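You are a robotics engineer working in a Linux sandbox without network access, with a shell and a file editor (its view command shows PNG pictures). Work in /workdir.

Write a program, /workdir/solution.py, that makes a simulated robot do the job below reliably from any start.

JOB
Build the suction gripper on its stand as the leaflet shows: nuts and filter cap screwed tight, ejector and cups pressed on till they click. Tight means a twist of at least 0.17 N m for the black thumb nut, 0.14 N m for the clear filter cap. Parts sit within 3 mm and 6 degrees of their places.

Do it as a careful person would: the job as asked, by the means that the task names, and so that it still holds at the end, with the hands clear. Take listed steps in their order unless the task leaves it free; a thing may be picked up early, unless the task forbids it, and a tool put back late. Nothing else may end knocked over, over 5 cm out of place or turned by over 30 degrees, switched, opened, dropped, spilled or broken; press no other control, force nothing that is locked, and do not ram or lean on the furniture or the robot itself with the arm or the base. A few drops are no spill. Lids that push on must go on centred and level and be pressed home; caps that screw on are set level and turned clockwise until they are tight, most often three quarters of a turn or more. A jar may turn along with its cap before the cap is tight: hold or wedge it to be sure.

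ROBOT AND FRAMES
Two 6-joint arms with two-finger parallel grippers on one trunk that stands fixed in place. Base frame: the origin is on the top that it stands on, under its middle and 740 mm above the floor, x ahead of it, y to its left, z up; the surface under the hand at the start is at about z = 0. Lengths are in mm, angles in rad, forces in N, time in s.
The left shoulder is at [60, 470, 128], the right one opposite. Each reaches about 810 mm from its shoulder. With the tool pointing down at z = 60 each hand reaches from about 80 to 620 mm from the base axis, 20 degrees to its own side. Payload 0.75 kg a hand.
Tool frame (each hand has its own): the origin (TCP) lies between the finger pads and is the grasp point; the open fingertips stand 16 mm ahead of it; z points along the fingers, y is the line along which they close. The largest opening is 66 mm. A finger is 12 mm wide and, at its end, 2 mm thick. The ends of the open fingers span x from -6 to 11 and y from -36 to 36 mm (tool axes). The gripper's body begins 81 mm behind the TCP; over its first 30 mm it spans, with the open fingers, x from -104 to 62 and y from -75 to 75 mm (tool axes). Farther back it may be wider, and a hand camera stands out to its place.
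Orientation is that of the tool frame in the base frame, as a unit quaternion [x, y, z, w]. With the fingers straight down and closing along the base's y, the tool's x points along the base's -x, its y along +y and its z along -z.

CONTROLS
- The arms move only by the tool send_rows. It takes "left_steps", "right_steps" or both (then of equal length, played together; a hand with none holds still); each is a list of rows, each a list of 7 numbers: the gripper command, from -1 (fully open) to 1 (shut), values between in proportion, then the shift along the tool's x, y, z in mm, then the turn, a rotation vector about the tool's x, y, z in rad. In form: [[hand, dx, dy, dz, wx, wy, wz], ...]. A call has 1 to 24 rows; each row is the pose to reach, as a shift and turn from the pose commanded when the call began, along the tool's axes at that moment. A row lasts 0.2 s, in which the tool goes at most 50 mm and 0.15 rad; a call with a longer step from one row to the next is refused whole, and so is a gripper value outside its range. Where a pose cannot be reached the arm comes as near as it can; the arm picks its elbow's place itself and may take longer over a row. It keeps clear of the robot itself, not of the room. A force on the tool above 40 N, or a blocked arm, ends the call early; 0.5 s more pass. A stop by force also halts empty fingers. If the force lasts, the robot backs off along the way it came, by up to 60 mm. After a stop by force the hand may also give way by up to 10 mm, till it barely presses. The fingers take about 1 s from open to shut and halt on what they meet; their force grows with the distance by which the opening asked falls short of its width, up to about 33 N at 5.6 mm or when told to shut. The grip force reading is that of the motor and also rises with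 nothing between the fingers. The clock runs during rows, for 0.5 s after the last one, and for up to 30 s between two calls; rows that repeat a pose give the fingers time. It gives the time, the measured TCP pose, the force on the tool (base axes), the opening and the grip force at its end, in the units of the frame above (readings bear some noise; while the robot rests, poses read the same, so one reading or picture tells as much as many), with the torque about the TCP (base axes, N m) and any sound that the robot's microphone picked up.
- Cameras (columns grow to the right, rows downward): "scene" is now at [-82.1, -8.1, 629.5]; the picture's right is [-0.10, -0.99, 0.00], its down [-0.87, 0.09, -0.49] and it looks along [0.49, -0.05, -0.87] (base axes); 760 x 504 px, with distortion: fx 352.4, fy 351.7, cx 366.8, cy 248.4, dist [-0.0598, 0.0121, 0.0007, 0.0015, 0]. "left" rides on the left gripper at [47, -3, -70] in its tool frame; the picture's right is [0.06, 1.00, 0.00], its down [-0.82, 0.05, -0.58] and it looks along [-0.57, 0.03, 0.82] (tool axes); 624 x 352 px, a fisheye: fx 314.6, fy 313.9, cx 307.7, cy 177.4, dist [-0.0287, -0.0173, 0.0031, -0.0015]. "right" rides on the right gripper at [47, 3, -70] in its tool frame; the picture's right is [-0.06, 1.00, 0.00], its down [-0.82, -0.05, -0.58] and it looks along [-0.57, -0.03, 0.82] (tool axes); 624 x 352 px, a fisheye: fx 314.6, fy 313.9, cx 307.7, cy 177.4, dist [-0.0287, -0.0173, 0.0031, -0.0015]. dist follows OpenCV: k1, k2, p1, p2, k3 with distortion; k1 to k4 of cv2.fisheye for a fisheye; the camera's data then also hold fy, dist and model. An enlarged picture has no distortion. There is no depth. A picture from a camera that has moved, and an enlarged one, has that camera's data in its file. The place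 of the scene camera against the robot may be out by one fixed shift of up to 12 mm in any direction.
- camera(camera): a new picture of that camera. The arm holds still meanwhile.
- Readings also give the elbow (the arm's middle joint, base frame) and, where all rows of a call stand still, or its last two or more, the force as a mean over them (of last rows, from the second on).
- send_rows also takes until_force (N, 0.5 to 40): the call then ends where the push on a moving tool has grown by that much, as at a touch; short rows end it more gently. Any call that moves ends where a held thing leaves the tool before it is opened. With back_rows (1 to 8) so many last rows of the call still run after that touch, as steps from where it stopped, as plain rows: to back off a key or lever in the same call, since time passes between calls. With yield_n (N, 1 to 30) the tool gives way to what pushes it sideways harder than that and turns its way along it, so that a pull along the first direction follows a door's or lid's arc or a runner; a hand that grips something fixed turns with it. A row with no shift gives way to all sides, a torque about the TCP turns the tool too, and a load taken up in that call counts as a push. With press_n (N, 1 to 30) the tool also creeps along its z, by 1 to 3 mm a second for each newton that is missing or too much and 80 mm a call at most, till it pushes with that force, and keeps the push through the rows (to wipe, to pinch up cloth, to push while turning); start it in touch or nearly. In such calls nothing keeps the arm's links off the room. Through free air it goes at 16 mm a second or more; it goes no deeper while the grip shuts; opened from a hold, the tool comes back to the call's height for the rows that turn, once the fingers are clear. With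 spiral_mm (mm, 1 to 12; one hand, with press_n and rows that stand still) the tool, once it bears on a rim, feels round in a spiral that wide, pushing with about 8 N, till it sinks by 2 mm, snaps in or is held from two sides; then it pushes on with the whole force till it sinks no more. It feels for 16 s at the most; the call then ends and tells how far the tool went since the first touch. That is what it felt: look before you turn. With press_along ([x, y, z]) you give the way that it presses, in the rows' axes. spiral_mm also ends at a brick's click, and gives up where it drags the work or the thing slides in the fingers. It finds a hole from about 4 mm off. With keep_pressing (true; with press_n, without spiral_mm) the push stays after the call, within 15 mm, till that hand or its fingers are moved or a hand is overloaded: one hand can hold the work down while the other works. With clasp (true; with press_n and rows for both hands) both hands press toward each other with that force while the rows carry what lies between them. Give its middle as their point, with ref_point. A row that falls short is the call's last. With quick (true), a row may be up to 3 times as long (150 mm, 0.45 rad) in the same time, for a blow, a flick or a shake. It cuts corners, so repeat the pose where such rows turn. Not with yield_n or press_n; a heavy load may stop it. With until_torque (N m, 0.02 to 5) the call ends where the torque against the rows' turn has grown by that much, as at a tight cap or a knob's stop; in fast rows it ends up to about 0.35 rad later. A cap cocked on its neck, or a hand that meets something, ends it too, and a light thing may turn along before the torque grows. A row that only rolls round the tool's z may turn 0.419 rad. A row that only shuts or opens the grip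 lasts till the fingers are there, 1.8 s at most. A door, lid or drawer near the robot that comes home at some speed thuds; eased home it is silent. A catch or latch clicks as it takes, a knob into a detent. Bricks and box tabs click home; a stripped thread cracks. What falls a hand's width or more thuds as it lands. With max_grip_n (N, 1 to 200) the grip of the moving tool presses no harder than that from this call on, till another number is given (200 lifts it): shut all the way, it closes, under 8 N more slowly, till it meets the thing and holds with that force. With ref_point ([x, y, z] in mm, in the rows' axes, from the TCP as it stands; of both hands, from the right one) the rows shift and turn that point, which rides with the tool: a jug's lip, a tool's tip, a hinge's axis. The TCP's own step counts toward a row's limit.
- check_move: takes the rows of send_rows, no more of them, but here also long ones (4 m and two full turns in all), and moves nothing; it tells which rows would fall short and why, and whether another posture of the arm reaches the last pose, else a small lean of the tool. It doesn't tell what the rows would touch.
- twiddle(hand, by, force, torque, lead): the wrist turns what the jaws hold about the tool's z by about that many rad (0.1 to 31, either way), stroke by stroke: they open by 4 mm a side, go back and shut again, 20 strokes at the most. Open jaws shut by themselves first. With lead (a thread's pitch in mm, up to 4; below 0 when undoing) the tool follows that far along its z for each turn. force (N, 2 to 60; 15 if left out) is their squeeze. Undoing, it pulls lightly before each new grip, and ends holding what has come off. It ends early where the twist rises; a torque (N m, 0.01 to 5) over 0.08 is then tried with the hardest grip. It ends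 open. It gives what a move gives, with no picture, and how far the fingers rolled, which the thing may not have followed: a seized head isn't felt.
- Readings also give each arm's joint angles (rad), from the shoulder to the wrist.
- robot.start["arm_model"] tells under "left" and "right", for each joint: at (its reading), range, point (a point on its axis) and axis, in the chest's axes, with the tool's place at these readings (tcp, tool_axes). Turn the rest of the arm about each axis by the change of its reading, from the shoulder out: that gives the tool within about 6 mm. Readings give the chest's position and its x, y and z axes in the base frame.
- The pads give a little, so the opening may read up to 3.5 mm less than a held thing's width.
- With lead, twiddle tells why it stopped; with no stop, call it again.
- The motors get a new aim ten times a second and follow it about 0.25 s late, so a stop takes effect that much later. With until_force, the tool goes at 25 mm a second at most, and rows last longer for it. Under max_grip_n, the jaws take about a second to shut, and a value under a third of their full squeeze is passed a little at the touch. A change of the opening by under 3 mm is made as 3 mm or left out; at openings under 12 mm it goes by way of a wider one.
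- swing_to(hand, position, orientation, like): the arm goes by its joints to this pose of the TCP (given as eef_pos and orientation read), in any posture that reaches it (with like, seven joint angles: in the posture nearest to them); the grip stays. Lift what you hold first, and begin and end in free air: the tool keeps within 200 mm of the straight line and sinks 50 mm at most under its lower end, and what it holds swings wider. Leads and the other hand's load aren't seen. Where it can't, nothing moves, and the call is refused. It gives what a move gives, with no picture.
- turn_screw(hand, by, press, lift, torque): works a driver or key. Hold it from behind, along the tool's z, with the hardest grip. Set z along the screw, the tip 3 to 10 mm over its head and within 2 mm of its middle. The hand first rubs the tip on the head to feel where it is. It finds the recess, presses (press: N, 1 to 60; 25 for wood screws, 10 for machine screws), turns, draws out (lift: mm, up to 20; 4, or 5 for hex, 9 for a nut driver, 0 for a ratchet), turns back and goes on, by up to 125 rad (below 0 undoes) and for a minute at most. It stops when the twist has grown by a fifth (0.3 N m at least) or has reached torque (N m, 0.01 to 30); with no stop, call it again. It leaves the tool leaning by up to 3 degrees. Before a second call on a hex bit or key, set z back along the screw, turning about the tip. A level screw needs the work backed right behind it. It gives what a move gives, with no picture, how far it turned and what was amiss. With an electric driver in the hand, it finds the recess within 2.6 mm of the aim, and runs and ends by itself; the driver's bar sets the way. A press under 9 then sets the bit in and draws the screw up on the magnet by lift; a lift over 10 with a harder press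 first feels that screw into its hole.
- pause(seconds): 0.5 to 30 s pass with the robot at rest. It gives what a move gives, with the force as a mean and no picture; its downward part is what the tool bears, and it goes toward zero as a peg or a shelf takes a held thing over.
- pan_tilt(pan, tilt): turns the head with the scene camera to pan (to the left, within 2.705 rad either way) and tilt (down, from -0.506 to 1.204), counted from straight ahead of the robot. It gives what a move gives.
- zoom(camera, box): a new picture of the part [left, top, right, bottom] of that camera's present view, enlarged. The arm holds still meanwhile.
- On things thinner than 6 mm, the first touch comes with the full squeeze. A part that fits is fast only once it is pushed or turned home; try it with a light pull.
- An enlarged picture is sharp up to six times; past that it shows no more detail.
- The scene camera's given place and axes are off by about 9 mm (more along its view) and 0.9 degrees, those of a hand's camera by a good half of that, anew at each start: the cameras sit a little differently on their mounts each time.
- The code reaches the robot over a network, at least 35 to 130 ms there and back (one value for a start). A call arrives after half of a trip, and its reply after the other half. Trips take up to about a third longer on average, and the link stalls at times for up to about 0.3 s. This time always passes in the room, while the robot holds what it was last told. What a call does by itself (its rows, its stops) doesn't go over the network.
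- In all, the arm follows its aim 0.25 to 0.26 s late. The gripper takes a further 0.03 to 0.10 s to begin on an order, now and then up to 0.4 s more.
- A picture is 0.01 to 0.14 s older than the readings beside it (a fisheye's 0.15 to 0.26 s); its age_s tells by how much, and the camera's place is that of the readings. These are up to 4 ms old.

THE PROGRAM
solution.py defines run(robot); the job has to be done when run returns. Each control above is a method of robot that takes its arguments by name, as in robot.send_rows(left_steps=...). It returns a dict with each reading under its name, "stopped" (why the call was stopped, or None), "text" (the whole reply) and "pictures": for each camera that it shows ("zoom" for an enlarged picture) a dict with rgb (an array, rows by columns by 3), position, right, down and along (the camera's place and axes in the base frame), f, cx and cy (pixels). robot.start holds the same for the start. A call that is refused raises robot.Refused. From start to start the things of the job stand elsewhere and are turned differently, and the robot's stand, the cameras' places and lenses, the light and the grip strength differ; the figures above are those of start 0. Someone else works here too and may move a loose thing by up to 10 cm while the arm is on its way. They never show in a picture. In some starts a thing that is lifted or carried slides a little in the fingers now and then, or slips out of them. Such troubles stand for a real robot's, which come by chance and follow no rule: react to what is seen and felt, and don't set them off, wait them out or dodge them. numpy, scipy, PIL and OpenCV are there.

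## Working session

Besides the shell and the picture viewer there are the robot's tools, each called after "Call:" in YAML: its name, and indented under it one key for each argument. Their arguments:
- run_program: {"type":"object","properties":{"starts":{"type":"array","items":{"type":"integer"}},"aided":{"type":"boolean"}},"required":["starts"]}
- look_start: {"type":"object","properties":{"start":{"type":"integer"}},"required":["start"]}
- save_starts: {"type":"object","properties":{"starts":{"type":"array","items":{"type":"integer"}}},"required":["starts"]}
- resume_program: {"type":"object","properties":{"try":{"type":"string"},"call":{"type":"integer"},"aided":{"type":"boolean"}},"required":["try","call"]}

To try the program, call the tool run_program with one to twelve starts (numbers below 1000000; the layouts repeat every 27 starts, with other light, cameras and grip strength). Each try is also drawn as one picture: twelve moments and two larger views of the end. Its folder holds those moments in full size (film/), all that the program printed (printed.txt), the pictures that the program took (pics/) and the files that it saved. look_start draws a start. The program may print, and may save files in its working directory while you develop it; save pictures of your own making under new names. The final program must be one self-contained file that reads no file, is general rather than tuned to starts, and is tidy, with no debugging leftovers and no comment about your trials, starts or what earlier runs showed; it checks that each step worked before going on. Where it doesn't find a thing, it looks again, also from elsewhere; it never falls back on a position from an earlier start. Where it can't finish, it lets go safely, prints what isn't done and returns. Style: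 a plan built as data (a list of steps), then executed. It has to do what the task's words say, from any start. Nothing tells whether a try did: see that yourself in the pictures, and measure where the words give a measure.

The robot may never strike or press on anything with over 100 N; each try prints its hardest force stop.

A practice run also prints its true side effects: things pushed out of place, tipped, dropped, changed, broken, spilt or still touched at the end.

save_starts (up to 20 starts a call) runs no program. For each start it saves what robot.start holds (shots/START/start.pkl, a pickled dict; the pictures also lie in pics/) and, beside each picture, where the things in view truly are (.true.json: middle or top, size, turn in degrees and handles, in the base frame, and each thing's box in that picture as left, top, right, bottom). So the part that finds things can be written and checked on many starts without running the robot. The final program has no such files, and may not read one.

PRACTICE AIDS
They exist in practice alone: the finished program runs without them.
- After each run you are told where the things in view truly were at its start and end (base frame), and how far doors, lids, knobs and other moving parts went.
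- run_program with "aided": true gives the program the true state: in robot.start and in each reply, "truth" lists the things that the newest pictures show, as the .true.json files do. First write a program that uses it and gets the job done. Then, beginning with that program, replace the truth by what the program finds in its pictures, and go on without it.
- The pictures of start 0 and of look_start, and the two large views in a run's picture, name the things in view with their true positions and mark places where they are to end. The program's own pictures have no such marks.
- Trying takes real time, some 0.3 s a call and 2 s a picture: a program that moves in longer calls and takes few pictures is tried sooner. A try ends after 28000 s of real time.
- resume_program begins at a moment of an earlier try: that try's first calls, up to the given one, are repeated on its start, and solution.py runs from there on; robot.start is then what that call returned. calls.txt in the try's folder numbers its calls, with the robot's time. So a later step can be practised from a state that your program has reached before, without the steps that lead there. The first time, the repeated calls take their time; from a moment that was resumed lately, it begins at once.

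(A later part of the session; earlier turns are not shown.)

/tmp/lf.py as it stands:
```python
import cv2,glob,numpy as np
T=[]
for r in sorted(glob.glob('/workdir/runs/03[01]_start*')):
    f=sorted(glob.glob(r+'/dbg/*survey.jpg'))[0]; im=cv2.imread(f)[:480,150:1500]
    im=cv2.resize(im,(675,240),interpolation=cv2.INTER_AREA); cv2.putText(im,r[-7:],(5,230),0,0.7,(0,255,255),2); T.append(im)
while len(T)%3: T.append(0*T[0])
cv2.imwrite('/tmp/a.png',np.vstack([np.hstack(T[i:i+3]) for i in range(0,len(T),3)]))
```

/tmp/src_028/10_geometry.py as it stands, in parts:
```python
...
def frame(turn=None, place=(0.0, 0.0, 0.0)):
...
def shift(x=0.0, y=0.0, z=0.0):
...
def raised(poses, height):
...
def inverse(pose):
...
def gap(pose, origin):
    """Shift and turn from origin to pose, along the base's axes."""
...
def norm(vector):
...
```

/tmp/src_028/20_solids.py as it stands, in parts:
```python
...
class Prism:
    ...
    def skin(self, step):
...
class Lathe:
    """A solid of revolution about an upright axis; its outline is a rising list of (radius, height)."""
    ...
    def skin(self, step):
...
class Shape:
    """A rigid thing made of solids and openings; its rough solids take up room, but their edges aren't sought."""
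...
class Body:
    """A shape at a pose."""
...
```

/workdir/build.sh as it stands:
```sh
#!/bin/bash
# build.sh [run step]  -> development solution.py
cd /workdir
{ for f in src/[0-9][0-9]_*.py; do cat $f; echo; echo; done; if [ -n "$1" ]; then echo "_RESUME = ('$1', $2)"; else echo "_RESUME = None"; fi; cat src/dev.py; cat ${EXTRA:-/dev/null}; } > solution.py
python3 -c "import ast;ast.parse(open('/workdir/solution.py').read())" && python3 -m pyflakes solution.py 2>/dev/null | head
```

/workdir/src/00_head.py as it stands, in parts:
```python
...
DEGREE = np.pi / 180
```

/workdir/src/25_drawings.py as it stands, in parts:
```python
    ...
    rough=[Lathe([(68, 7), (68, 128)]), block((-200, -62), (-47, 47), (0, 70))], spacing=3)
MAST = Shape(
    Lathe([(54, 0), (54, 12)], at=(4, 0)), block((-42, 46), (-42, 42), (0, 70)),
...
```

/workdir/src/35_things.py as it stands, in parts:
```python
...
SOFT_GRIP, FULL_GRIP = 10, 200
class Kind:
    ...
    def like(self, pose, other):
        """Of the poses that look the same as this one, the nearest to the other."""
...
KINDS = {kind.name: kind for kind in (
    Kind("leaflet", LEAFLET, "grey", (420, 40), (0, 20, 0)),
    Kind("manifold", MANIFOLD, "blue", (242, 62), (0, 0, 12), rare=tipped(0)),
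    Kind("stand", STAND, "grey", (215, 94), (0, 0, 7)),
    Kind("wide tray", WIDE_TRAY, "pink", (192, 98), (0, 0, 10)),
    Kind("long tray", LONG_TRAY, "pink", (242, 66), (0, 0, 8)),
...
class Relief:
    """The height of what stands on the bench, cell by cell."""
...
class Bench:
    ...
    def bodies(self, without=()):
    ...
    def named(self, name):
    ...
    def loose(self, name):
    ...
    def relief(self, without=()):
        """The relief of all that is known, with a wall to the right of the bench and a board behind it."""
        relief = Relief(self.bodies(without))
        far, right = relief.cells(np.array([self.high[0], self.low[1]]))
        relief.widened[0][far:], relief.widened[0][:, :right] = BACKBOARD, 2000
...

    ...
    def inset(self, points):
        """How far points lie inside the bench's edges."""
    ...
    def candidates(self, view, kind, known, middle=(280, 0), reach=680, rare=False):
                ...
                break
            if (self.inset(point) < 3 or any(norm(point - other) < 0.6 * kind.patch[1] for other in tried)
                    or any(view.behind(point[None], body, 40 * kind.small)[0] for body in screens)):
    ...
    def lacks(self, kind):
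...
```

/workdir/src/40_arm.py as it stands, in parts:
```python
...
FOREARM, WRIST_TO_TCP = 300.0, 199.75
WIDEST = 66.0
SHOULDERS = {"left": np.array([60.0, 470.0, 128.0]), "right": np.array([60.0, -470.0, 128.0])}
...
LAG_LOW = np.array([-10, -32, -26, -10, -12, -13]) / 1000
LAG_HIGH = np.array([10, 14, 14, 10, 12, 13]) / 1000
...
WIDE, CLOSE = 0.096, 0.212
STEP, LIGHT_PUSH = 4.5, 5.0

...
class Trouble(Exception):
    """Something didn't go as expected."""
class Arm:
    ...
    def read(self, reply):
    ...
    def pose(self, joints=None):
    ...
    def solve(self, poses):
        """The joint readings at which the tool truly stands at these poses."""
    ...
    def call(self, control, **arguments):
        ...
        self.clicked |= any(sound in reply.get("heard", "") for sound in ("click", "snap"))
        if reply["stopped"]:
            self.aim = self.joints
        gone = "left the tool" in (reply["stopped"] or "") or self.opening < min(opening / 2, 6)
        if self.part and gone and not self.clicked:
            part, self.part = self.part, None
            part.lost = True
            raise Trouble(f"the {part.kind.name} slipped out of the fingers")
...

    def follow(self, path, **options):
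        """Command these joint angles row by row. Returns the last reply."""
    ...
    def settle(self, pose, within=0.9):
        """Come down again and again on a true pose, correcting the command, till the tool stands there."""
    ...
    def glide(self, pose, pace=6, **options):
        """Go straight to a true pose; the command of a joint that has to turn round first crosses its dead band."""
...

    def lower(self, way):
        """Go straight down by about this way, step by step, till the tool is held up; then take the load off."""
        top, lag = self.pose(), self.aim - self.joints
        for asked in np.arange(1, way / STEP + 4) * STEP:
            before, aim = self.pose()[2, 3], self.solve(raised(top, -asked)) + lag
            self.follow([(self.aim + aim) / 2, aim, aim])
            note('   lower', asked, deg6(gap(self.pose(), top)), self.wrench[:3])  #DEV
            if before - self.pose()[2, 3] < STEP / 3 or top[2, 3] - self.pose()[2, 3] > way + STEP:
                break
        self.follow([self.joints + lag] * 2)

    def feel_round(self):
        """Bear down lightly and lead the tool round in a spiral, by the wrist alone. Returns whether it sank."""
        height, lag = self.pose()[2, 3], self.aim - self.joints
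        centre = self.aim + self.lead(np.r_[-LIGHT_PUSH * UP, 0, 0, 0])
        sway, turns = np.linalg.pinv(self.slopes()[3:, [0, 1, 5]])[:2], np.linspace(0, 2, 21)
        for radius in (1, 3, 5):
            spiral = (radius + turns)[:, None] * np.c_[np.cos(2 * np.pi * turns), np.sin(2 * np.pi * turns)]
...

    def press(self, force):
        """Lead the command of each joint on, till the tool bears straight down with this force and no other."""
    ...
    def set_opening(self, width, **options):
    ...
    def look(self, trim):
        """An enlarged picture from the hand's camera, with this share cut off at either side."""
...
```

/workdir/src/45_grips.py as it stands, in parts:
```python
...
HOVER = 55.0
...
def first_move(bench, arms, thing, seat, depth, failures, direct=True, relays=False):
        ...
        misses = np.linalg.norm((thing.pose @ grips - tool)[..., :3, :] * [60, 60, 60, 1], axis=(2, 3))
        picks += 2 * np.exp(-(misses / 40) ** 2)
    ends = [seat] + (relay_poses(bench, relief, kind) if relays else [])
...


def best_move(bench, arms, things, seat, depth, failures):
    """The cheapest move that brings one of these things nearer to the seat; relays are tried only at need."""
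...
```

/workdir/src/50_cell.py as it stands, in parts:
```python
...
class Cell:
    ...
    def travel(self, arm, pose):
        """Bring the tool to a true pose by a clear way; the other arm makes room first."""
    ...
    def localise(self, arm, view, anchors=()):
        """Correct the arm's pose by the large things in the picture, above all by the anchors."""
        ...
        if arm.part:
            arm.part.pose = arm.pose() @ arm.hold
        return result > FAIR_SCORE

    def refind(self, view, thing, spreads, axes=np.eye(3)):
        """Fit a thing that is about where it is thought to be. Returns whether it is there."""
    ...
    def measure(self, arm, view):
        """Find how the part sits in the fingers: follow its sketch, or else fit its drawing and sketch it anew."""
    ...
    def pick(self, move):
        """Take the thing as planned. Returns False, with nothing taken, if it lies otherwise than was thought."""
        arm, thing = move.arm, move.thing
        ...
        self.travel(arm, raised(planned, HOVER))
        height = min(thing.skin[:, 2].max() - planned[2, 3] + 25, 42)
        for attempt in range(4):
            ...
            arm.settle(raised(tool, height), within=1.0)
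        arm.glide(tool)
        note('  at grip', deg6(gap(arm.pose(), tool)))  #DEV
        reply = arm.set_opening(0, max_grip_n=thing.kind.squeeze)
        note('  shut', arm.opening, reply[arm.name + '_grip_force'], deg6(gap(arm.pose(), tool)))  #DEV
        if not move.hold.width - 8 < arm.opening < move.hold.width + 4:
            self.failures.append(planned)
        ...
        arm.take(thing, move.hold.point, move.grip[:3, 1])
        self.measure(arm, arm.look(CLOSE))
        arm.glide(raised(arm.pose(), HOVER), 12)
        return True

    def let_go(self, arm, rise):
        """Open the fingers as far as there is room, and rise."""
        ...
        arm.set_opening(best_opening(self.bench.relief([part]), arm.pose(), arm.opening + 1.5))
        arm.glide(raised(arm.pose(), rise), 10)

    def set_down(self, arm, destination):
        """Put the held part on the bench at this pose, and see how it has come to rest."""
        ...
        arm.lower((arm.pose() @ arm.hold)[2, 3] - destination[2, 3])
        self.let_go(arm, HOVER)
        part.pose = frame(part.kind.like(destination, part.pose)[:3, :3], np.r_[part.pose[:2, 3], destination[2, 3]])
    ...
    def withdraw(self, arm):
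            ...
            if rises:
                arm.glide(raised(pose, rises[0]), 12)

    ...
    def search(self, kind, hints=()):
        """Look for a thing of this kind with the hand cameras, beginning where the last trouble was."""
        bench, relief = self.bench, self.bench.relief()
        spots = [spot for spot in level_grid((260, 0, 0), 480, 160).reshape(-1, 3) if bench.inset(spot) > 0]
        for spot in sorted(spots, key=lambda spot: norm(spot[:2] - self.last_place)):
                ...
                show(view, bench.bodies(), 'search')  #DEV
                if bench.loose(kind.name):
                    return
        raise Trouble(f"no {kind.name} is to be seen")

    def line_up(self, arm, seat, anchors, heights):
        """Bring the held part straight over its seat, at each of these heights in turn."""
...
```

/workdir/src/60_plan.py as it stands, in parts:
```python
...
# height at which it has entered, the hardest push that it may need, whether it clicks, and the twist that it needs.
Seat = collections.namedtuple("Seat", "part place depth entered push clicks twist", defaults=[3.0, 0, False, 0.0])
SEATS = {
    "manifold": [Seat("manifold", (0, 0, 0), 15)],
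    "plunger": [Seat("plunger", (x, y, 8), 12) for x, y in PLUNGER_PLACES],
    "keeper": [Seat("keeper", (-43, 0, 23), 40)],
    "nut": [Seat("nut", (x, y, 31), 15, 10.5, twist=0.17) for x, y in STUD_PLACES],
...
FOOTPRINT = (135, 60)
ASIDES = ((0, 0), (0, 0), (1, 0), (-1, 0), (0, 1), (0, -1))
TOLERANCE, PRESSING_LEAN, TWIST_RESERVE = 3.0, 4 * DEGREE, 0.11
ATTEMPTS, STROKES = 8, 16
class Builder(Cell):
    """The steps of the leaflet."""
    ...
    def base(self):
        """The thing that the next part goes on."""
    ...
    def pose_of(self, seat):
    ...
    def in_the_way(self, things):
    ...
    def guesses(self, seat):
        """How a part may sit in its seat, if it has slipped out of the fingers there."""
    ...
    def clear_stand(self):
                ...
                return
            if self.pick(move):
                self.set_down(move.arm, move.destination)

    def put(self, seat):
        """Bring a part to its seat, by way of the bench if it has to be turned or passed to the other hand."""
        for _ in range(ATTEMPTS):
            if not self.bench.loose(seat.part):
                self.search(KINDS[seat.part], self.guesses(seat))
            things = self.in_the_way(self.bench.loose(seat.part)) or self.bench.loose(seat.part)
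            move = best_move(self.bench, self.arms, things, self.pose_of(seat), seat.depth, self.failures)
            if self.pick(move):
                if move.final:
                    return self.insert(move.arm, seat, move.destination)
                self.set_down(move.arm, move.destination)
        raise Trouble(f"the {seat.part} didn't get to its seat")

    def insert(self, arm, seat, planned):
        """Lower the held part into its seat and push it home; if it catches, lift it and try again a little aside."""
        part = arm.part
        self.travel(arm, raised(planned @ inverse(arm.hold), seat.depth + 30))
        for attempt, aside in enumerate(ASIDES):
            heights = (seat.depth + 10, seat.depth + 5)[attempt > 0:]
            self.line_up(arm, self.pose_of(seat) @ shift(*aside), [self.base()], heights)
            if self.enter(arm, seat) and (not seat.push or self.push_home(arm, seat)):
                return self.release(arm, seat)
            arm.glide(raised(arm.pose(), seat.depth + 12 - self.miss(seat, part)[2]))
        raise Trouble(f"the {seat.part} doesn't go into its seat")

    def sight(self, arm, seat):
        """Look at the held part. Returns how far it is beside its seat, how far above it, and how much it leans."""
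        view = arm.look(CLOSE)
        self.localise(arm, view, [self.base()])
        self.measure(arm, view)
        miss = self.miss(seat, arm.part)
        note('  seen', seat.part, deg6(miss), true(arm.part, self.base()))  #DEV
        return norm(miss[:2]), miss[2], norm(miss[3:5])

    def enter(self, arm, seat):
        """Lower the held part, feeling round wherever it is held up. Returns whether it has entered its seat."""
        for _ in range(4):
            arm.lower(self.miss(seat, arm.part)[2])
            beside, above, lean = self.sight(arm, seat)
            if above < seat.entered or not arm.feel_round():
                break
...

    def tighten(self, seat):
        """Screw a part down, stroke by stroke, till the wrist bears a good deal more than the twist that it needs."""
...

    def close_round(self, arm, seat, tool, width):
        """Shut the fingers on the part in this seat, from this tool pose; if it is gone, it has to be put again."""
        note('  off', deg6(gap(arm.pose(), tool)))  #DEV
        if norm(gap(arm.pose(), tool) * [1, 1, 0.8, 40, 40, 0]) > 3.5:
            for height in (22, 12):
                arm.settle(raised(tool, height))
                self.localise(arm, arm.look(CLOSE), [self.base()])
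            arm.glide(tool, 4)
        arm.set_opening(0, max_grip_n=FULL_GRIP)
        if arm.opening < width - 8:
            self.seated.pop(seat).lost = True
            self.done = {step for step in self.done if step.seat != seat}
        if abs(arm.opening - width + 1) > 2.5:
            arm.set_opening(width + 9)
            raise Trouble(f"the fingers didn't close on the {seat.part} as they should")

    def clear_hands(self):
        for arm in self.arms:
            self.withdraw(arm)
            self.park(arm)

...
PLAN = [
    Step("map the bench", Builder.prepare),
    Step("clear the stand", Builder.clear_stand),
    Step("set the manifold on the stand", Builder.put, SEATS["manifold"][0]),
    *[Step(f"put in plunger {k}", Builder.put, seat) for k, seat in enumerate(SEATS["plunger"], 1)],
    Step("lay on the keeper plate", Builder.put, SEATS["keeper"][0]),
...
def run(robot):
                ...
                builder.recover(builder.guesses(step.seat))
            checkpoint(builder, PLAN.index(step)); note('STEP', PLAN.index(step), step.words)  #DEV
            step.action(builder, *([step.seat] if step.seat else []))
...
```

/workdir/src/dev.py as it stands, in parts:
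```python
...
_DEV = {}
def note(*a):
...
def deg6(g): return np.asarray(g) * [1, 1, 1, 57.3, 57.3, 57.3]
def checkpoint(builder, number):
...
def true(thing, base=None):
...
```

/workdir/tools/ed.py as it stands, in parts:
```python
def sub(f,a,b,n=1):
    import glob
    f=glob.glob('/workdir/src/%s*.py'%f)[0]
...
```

View /tmp/a.png

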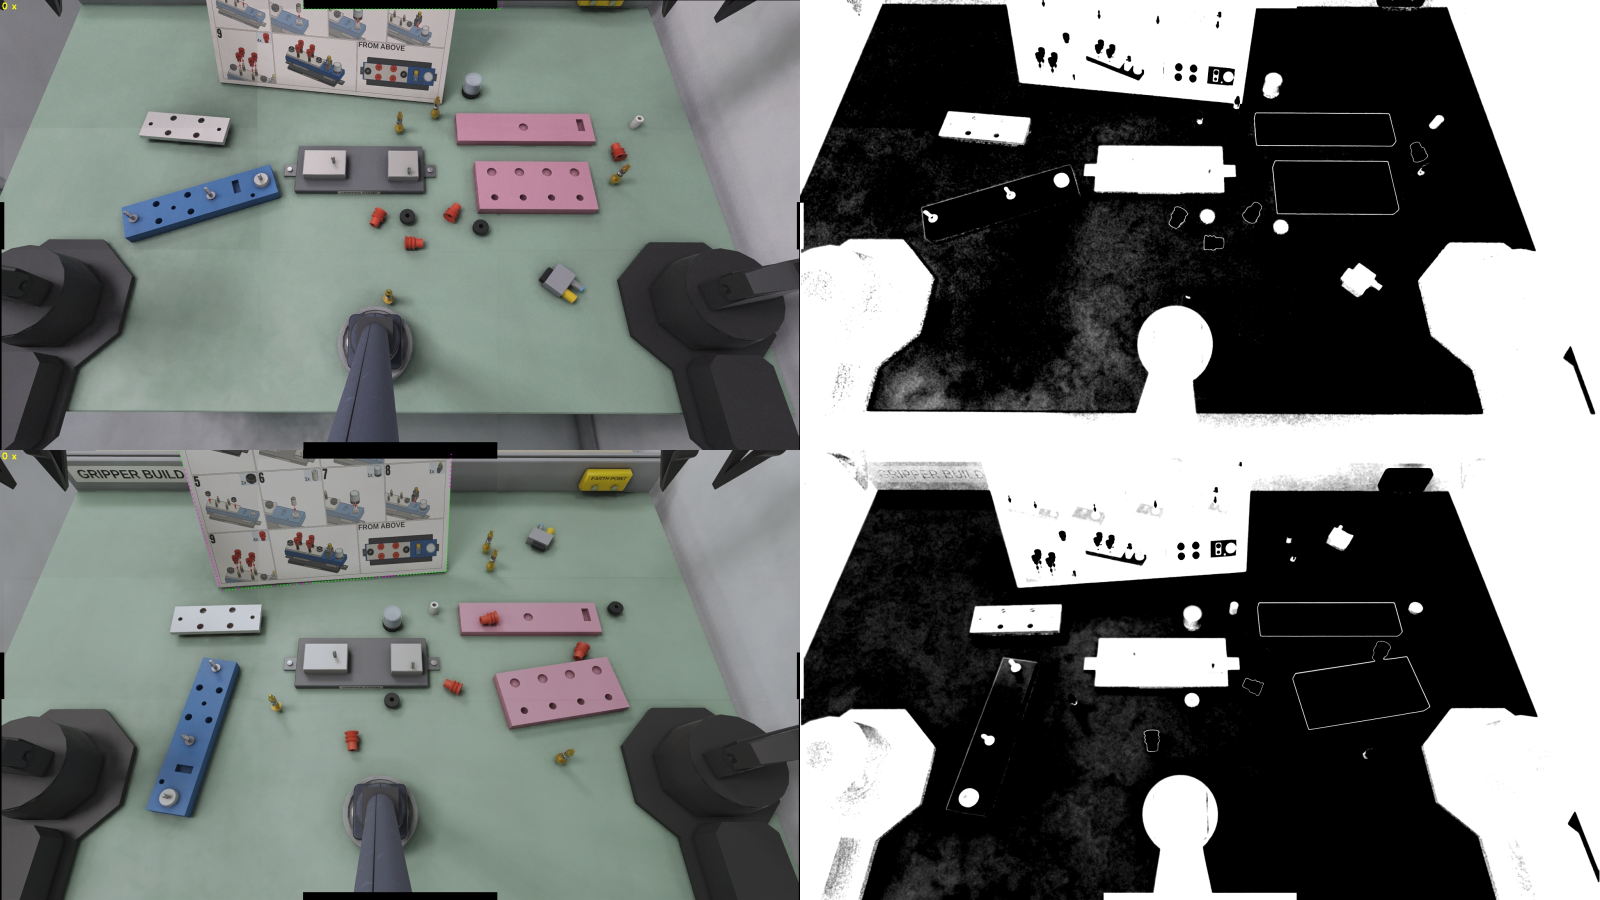

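```bash
cd /workdir; cp -r src /tmp/src_031; python3 - <<'E'
exec(open('tools/ed.py').read())
sub('35','if (self.inset(point) < 3 or any(','if (self.inset(point) < (3 if kind.small else 50) or any(')
sub('25','MAST = Shape(','ARM_GUARD = Shape(Lathe([(116, 0), (116, 70)]), spacing=3)\nMAST = Shape(')
sub('35','''        """The relief of all that is known, with a wall to the right of the bench and a board behind it."""
        relief = Relief(self.bodies(without))
''','''        """The relief of all that is known and of the room that the arms keep clear, with a wall and a backboard."""
        relief = Relief(self.bodies(without) + [Body(ARM_GUARD, base.pose) for base in self.fixtures[:2]])
''')
sub('45','picks += 2 * np.exp','picks += 3 * np.exp')
# arm
sub('40','STEP, LIGHT_PUSH = 4.5, 5.0','STEP, LIGHT_PUSH, FIRM_PUSH = 4.5, 5.0, 11.0')
sub('40','''            if reply["stopped"]:
                break
            self.aim = self.joints + np.clip(stretch[-1] - self.joints, LAG_LOW, LAG_HIGH)
        return reply
''','''            if reply["stopped"]:
                return reply
            self.aim = stretch[-1]
        self.aim = self.joints + np.clip(self.aim - self.joints, LAG_LOW, LAG_HIGH)
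        return reply
''')
between('40','    def lower(self, way):','    def feel_round','''    def lower(self, way):
        """Go straight down by about this way, step by step, till the tool is held up; then take the load off."""
        top, lag, stalls = self.pose(), self.aim - self.joints, 0
        for asked in np.arange(1, way / STEP + 6) * STEP:
            before, aim = self.pose()[2, 3], self.solve(raised(top, -asked)) + lag
            stopped = self.follow([(self.aim + aim) / 2, aim, aim])["stopped"]
            note('   lower', asked, deg6(gap(self.pose(), top)), self.wrench[:3])  #DEV
            stalls = stalls + 1 if before - self.pose()[2, 3] < STEP / 3 else 0
            held_up = stopped or stalls > 2 or self.wrench[2] > (LIGHT_PUSH if stalls else FIRM_PUSH)
            if held_up or top[2, 3] - self.pose()[2, 3] > way + STEP:
                break
        self.follow([self.joints + lag] * 2)

    def rise(self, height, pace=12):
        self.glide(raised(self.pose(), height), pace)

''')
# cell
sub('50','''        """Take the thing as planned. Returns False, with nothing taken, if it lies otherwise than was thought."""''','''        """Grip the thing as planned. Returns False, with nothing gripped, if it lies otherwise than was thought."""''')
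sub('50','''        arm.glide(tool)
        note('  at grip', deg6(gap(arm.pose(), tool)))  #DEV
        reply = arm.set_opening(0, max_grip_n=thing.kind.squeeze)
        note('  shut', arm.opening, reply[arm.name + '_grip_force'], deg6(gap(arm.pose(), tool)))  #DEV
''','''        arm.glide(tool)
        note('  at grip', deg6(gap(arm.pose(), tool)))  #DEV
        arm.set_opening(0, max_grip_n=thing.kind.squeeze)
        note('  shut', arm.opening, deg6(gap(arm.pose(), tool)))  #DEV
''')
sub('50','''        self.measure(arm, arm.look(CLOSE))
        arm.glide(raised(arm.pose(), HOVER), 12)
        return True
''','''        self.measure(arm, arm.look(CLOSE))
        return True
''')
sub('50','''    def let_go(self, arm, rise):''','''    def let_go(self, arm):''')
sub('50','''        arm.glide(raised(arm.pose(), rise), 10)''','''        arm.rise(HOVER, 10)''')
sub('50','self.let_go(arm, HOVER)','self.let_go(arm)',5)
sub('50','''                arm.glide(raised(pose, rises[0]), 12)''','''                arm.rise(rises[0])''')
sub('50','''        """Look for a thing of this kind with the hand cameras, beginning where the last trouble was."""
        bench, relief = self.bench, self.bench.relief()
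''','''        """Look for one more thing of this kind with the hand cameras, beginning where the last trouble was."""
        bench, relief, known = self.bench, self.bench.relief(), len(self.bench.named(kind.name))
''')
sub('50','''                if bench.loose(kind.name):
                    return
        raise Trouble(f"no {kind.name} is to be seen")
''','''                if len(bench.named(kind.name)) > known:
                    return
        if not bench.loose(kind.name):
            raise Trouble(f"no {kind.name} is to be seen")
''')
# plan
sub('60','defaults=[3.0, 0, False, 0.0])','defaults=[0, False, 0.0])')
sub('60','(0, 0, 0), 15)]','(0, 0, 0), 15, 6.0)]')
sub('60','(x, y, 8), 12) for','(x, y, 8), 12, 7.5) for')
sub('60','(-43, 0, 23), 40)]','(-43, 0, 23), 40, 4.0)]')
sub('60','ASIDES = ((0, 0), (0, 0), (1, 0), (-1, 0), (0, 1), (0, -1))','ASIDES = ((0, 0), (0, 0), (1.3, 0), (-1.3, 0), (0, 1.3), (0, -1.3))')
sub('60','''            if self.pick(move):
                self.set_down(move.arm, move.destination)

    def put''','''            if self.pick(move):
                move.arm.rise(HOVER)
                self.set_down(move.arm, move.destination)

    def put''')
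between('60','    def put(self, seat):','    def tighten','''    def put(self, seat):
        """Bring a part to its seat, by way of the bench if it has to be turned or passed to the other hand."""
        if self.bench.lacks(KINDS[seat.part]):
            self.search(KINDS[seat.part], self.guesses(seat))
        for _ in range(ATTEMPTS):
            if seat in self.seated:
                return
            things = self.in_the_way(self.bench.loose(seat.part)) or self.bench.loose(seat.part)
            move = best_move(self.bench, self.arms, things, self.pose_of(seat), seat.depth, self.failures)
            if not self.pick(move):
                continue
            if self.has_entered(seat, move.thing) and self.finish(move.arm, seat):
                return
            move.arm.rise(HOVER)
            if move.final:
                return self.insert(move.arm, seat, move.destination)
            self.set_down(move.arm, move.destination)
        raise Trouble(f"the {seat.part} didn't get to its seat")

    def insert(self, arm, seat, planned):
        """Line the held part up and fit it; if it catches, lift it and try again a little aside."""
        self.travel(arm, raised(planned @ inverse(arm.hold), seat.depth + 30))
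        for attempt, aside in enumerate(ASIDES):
            heights = (seat.depth + 10, seat.depth + 5)[attempt > 0:]
            self.line_up(arm, self.pose_of(seat) @ shift(*aside), [self.base()], heights)
            if self.finish(arm, seat):
                return
            arm.rise(seat.depth + 12 - self.miss(seat, arm.part)[2], 6)
            if attempt % 2:
                arm.sketch = None
        raise Trouble(f"the {seat.part} doesn't go into its seat")

    def finish(self, arm, seat):
        """Lower the held part into its seat, push it home and let go. Returns False, still holding it, if it catches."""
        for _ in range(4):
            arm.lower(self.miss(seat, arm.part)[2])
            self.sight(arm)
            if arm.clicked or self.miss(seat, arm.part)[2] < seat.entered or not arm.feel_round():
                break
        if not (arm.clicked or self.has_entered(seat, arm.part)) or (seat.push and not self.push_home(arm, seat)):
            return False
        self.release(arm, seat)
        return True

    def sight(self, arm):
        """Look where the held part is."""
        view = arm.look(CLOSE)
        self.localise(arm, view, [self.base()])
        self.measure(arm, view)
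        note('  seen', arm.part.kind.name, deg6(self.miss(_DEV['seat'], arm.part)), true(arm.part, self.base()))  #DEV

    def has_entered(self, seat, part):
        """Whether the part is so deep in its seat as to be guided by it; one that clicks has to stand square on it."""
        miss = self.miss(seat, part)
        room, lean = (TOLERANCE, PRESSING_LEAN) if seat.clicks else (8.0, 15 * DEGREE)
        return norm(miss[:2]) < room and -7 < miss[2] < seat.entered and norm(miss[3:5]) < lean

    def push_home(self, arm, seat):
        """Push the held part harder and harder, unless it slides off. Returns whether it has gone home."""
        start = arm.pose()
        arm.set_opening(0, max_grip_n=FULL_GRIP)
        arm.call("pause", seconds=0.5)
        for force in range(8, seat.push + 1, 4):
            moved = gap(arm.pose(), start)
            if arm.clicked or norm(moved[:2]) > 5 or -moved[2] > seat.depth + 4:
                break
            arm.press(force)
        arm.press(0)
        if not arm.clicked:
            self.sight(arm)
        return arm.clicked or (not seat.clicks and self.has_entered(seat, arm.part))

    def release(self, arm, seat):
        """Let go of the part; unless it is pressed fast, see that it stays in its seat."""
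        part, home = arm.part, arm.part.kind.like(self.pose_of(seat), arm.part.pose)
        height = np.clip(self.miss(seat, part)[2], 0, seat.entered) * (seat.twist > 0)
        if seat.push:
            part.fitted, self.seated[seat] = True, part
        self.let_go(arm, raised(home, height))
        if not seat.push:
            view, turn = arm.look(CLOSE), 40 / part.shape.radius
            self.localise(arm, view, [self.base()])
            seen = self.refind(view, part, [(1, 1, 2, turn, turn, turn), (2, 2, 4, 2 * turn, 2 * turn, turn)])
            miss, highest = self.miss(seat, part), seat.entered if seat.twist else TOLERANCE
            note('  seated', seat.part, deg6(miss), true(part, self.base()))  #DEV
            if not seen or norm(miss[:2]) > TOLERANCE + 1 or miss[2] > highest + 1:
                raise Trouble(f"the {seat.part} didn't stay in its seat")
            part.pose, part.fitted, self.seated[seat] = raised(home, miss[2] * (seat.twist > 0)), True, part

''')
sub('50','''    def let_go(self, arm):
        """Open the fingers as far as there is room, and rise."""
        part, arm.part = arm.part, None
        part.pose = arm.pose() @ arm.hold
''','''    def let_go(self, arm, rest):
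        """Open the fingers as far as there is room and rise, leaving the part to rest at this pose."""
        part, arm.part = arm.part, None
        part.pose = rest
''')
sub('50','''        self.let_go(arm)
        part.pose = frame(part.kind.like(destination, part.pose)[:3, :3], np.r_[part.pose[:2, 3], destination[2, 3]])
''','''        pose = arm.pose() @ arm.hold
        self.let_go(arm, frame(part.kind.like(destination, pose)[:3, :3], np.r_[pose[:2, 3], destination[2, 3]]))
''')
sub('50','''                    self.let_go(arm)''','''                    self.let_go(arm, arm.pose() @ arm.hold)''')
between('60','    def close_round','    def clear_hands','''    def close_round(self, arm, seat, tool, width):
        """Shut the fingers on the part in this seat, from this tool pose; if it is gone, it has to be put again."""
        note('  off', deg6(gap(arm.pose(), tool)))  #DEV
        if norm(gap(arm.pose(), tool) * [1, 1, 0.8, 40, 40, 0]) > 3.5:
            clear = self.seated[seat].skin[:, 2].max() - tool[2, 3] + FINGERTIPS + 4
            for height in (clear + 8, clear):
                arm.settle(raised(tool, height))
                self.localise(arm, arm.look(CLOSE), [self.base()])
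            arm.glide(tool, 4)
            if norm(gap(arm.pose(), tool)[:3]) > 7:
                raise Trouble(f"the fingers didn't get round the {seat.part}")
        arm.set_opening(0, max_grip_n=FULL_GRIP)
        if arm.opening < width - 8:
            self.seated.pop(seat).lost = True
            self.done = {step for step in self.done if step.seat != seat}
        if abs(arm.opening - width + 1) > 2.5:
            arm.set_opening(width + 9)
            raise Trouble(f"the fingers didn't close on the {seat.part} as they should")

''')
sub('40','WIDEST = 66.0','WIDEST, FINGERTIPS = 66.0, 16.0')
sub('50','planned[2, 3] + 25, 42)','planned[2, 3] + FINGERTIPS + 9, 42)')
sub('60',"checkpoint(builder, PLAN.index(step));","checkpoint(builder, PLAN.index(step)); _DEV['seat'] = step.seat;")
E
./build.sh; grep -n "let_go" src/*.py; python3 tools/lf.py 020_start0 031_start40
```

```text
src/50_cell.py:200:    def let_go(self, arm, rest):
src/50_cell.py:216:        self.let_go(arm, frame(part.kind.like(destination, pose)[:3, :3], np.r_[pose[:2, 3], destination[2, 3]]))
src/50_cell.py:255:                    self.let_go(arm, arm.pose() @ arm.hold)
src/60_plan.py:152:        self.let_go(arm, raised(home, height))
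020_start0 grey [(0.85, [471, 88], -97)]
031_start40 grey [(0.82, [434, 189], -85)]
```

```bash
cd /workdir; cat > exp/inj.py <<'E'
_hit = set()
def _lose(self, arm, seat, tag):
    if (seat.part, tag) in _hit: return
    _hit.add((seat.part, tag)); part, arm.part = arm.part, None; part.lost = True
    arm.set_opening(arm.opening + 8); note('INJECT', tag)
    raise Trouble('injected')
_release, _push, _close = Builder.release, Builder.push_home, Builder.close_round
def _r(self, arm, seat):
    if not seat.push: _lose(self, arm, seat, 'release')
    _release(self, arm, seat)
def _p(self, arm, seat):
    _lose(self, arm, seat, 'push'); return _push(self, arm, seat)
_n = collections.Counter()
def _c(self, arm, seat, tool, width):
    _n[seat.part] += 1
    if _n[seat.part] == 3:
        self.seated.pop(seat).lost = True; self.done = {step for step in self.done if step.seat != seat}; note('INJECT close'); raise Trouble('injected')
    _close(self, arm, seat, tool, width)
Builder.release, Builder.push_home, Builder.close_round = _r, _p, _c
E
EXTRA=exp/inj.py ./build.sh
```

```text
(no output)
```

Call:
run_program:
  starts: [67,57]
  aided: true

```text
start 67: the program ran to its end; ended at 1546 s after 992 calls; force stops 0; side effects: none; picture: runs/033_start67/film.png
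truly, at the start (base frame, mm): blue manifold middle [183.0, 263.0, 23.0], turned 19.0 degrees; keeper plate middle [374.0, 314.0, 16.0], turned -90.0 degrees; white filter middle [385.0, -21.0, 11.0], turned -129.0 degrees; brass plunger middle [116.0, -257.0, 28.0], turned -109.0 degrees; brass plunger middle [182.0, -317.0, 28.0], turned 74.0 degrees; brass plunger middle [162.0, -22.0, 28.0], turned 80.0 degrees; brass plunger middle [71.0, -153.0, 28.0], turned -164.0 degrees; black thumb nut middle [442.0, -423.0, 8.0], turned -30.0 degrees; black thumb nut middle [354.0, 111.0, 12.0], turned 81.0 degrees; clear filter cap middle [443.0, -312.0, 18.0], turned -127.0 degrees; vacuum ejector middle [291.0, -474.0, 9.0], turned -10.0 degrees; red suction cup middle [199.0, -141.0, 10.0], turned 49.0 degrees; red suction cup middle [283.0, -375.0, 10.0], turned -160.0 degrees; red suction cup middle [345.0, -401.0, 10.0], turned -100.0 degrees; red suction cup middle [383.0, -107.0, 10.0], turned -8.0 degrees; keeper rest middle [374.0, 314.0, 6.0], turned -90.0 degrees
truly, at the end (base frame, mm): blue manifold middle [295.0, 29.0, 51.0], turned -90.0 degrees; keeper plate middle [295.0, 72.0, 55.0], turned -91.0 degrees; white filter middle [295.0, -72.0, 67.0], turned -130.0 degrees; brass plunger middle [280.0, 97.0, 64.0], turned -18.0 degrees; brass plunger middle [279.0, 47.0, 64.0], turned -150.0 degrees; brass plunger middle [312.0, 97.0, 64.0], turned 123.0 degrees; brass plunger middle [311.0, 47.0, 64.0], turned -29.0 degrees; black thumb nut middle [296.0, 133.0, 66.0], turned -76.0 degrees; black thumb nut middle [295.0, 11.0, 66.0], turned 177.0 degrees; clear filter cap middle [294.0, -72.0, 66.0], turned 33.0 degrees; vacuum ejector middle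 [288.0, -31.0, 73.0], turned -89.0 degrees; red suction cup middle [199.0, -141.0, 10.0], turned 49.0 degrees; red suction cup middle [283.0, -375.0, 10.0], turned -160.0 degrees; red suction cup middle [345.0, -401.0, 10.0], turned -100.0 degrees; red suction cup middle [383.0, -107.0, 10.0], turned -8.0 degrees; keeper rest middle [373.0, 314.0, 6.0], turned -90.0 degrees
set the manifold on the stand: injected
put in plunger 1: injected
lay on the keeper plate: injected
set on nut 1: injected
screw nut 1 tight: injected
put on the filter: injected
set on the filter cap: injected
screw the filter cap tight: injected
press in the ejector: injected
press in the ejector: the ejector isn't where it was
press in the ejector: the ejector isn't where it was
press in the ejector: the ejector isn't where it was
press in the ejector: the ejector isn't where it was
press in the ejector: the ejector isn't where it was
press in the ejector: the ejector isn't where it was
press in the ejector: the ejector isn't where it was
Not done: press in the ejector; press on cup 1; press on cup 2; press on cup 3; press on cup 4; take the hands clear

start 57: the program ran to its end; ended at 1819 s after 1107 calls; force stops 0; side effects: none; picture: runs/033_start57/film.png
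truly, at the start (base frame, mm): blue manifold middle [75.0, 235.0, 23.0], turned -104.0 degrees; keeper plate middle [227.0, 306.0, 16.0], turned -127.0 degrees; white filter middle [330.0, -162.0, 11.0], turned 82.0 degrees; brass plunger middle [95.0, -42.0, 28.0], turned -163.0 degrees; brass plunger middle [395.0, -219.0, 28.0], turned -71.0 degrees; brass plunger middle [46.0, -66.0, 28.0], turned 167.0 degrees; brass plunger middle [297.0, -463.0, 28.0], turned -155.0 degrees; black thumb nut middle [272.0, -187.0, 8.0], turned -147.0 degrees; black thumb nut middle [382.0, -459.0, 8.0], turned 170.0 degrees; clear filter cap middle [348.0, -21.0, 18.0], turned 131.0 degrees; vacuum ejector middle [84.0, -302.0, 9.0], turned -20.0 degrees; red suction cup middle [130.0, -138.0, 10.0], turned 104.0 degrees; red suction cup middle [286.0, -355.0, 10.0], turned -11.0 degrees; red suction cup middle [187.0, -176.0, 10.0], turned 40.0 degrees; red suction cup middle [333.0, -417.0, 24.0], turned 24.0 degrees; fittings holder middle [330.0, -310.0, 7.0], turned -90.0 degrees
truly, at the end (base frame, mm): blue manifold middle [245.0, -21.0, 51.0], turned -90.0 degrees; keeper plate middle [245.0, 22.0, 55.0], turned 89.0 degrees; white filter middle [244.0, -122.0, 67.0], turned -7.0 degrees; brass plunger middle [261.0, -3.0, 64.0], turned 59.0 degrees; brass plunger middle [262.0, 47.0, 64.0], turned 78.0 degrees; brass plunger middle [229.0, 47.0, 64.0], turned 78.0 degrees; brass plunger middle [229.0, -3.0, 64.0], turned -142.0 degrees; black thumb nut middle [245.0, -39.0, 67.0], turned -45.0 degrees; black thumb nut middle [246.0, 83.0, 66.0], turned 148.0 degrees; clear filter cap middle [244.0, -122.0, 66.0], turned 28.0 degrees; vacuum ejector middle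 [244.0, -80.0, 68.0], turned -91.0 degrees; red suction cup middle [262.0, 47.0, 96.0], turned -41.0 degrees; red suction cup middle [261.0, -3.0, 95.0], turned 131.0 degrees; red suction cup middle [228.0, -3.0, 96.0], turned -147.0 degrees; red suction cup middle [229.0, 47.0, 96.0], turned -167.0 degrees; fittings holder middle [330.0, -310.0, 7.0], turned -90.0 degrees
set the manifold on the stand: injected
put in plunger 1: injected
put in plunger 3: the plunger slipped out of the fingers
put in plunger 3: the plunger isn't where it was
lay on the keeper plate: injected
set on nut 1: injected
screw nut 1 tight: injected
put on the filter: injected
set on the filter cap: injected
screw the filter cap tight: injected
press in the ejector: injected
press on cup 1: injected
press on cup 3: the cup isn't where it was
The suction gripper is built.
```

```bash
cd /workdir; ls; wc -l src/*; cat build.sh; ls runs 2>/dev/null | tail -5; ls -d 0* 2>/dev/null | tail
```

```text
build.sh
exp
pics
runs
shots
solution.py
src
start0
tools
    18 src/00_head.py
    92 src/10_geometry.py
   177 src/20_solids.py
    79 src/25_drawings.py
   305 src/30_views.py
   254 src/35_things.py
   313 src/40_arm.py
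   186 src/45_grips.py
   292 src/50_cell.py
   258 src/60_plan.py
   101 src/dev.py
    42 src/kin0.py
  2117 total
#!/bin/bash
# build.sh [run step]  -> development solution.py
cd /workdir
{ for f in src/[0-9][0-9]_*.py; do cat $f; echo; echo; done; if [ -n "$1" ]; then echo "_RESUME = ('$1', $2)"; else echo "_RESUME = None"; fi; cat src/dev.py; cat ${EXTRA:-/dev/null}; } > solution.py
python3 -c "import ast;ast.parse(open('/workdir/solution.py').read())" && python3 -m pyflakes solution.py 2>/dev/null | head
031_start39
031_start40
032_start30
033_start57
033_start67
```

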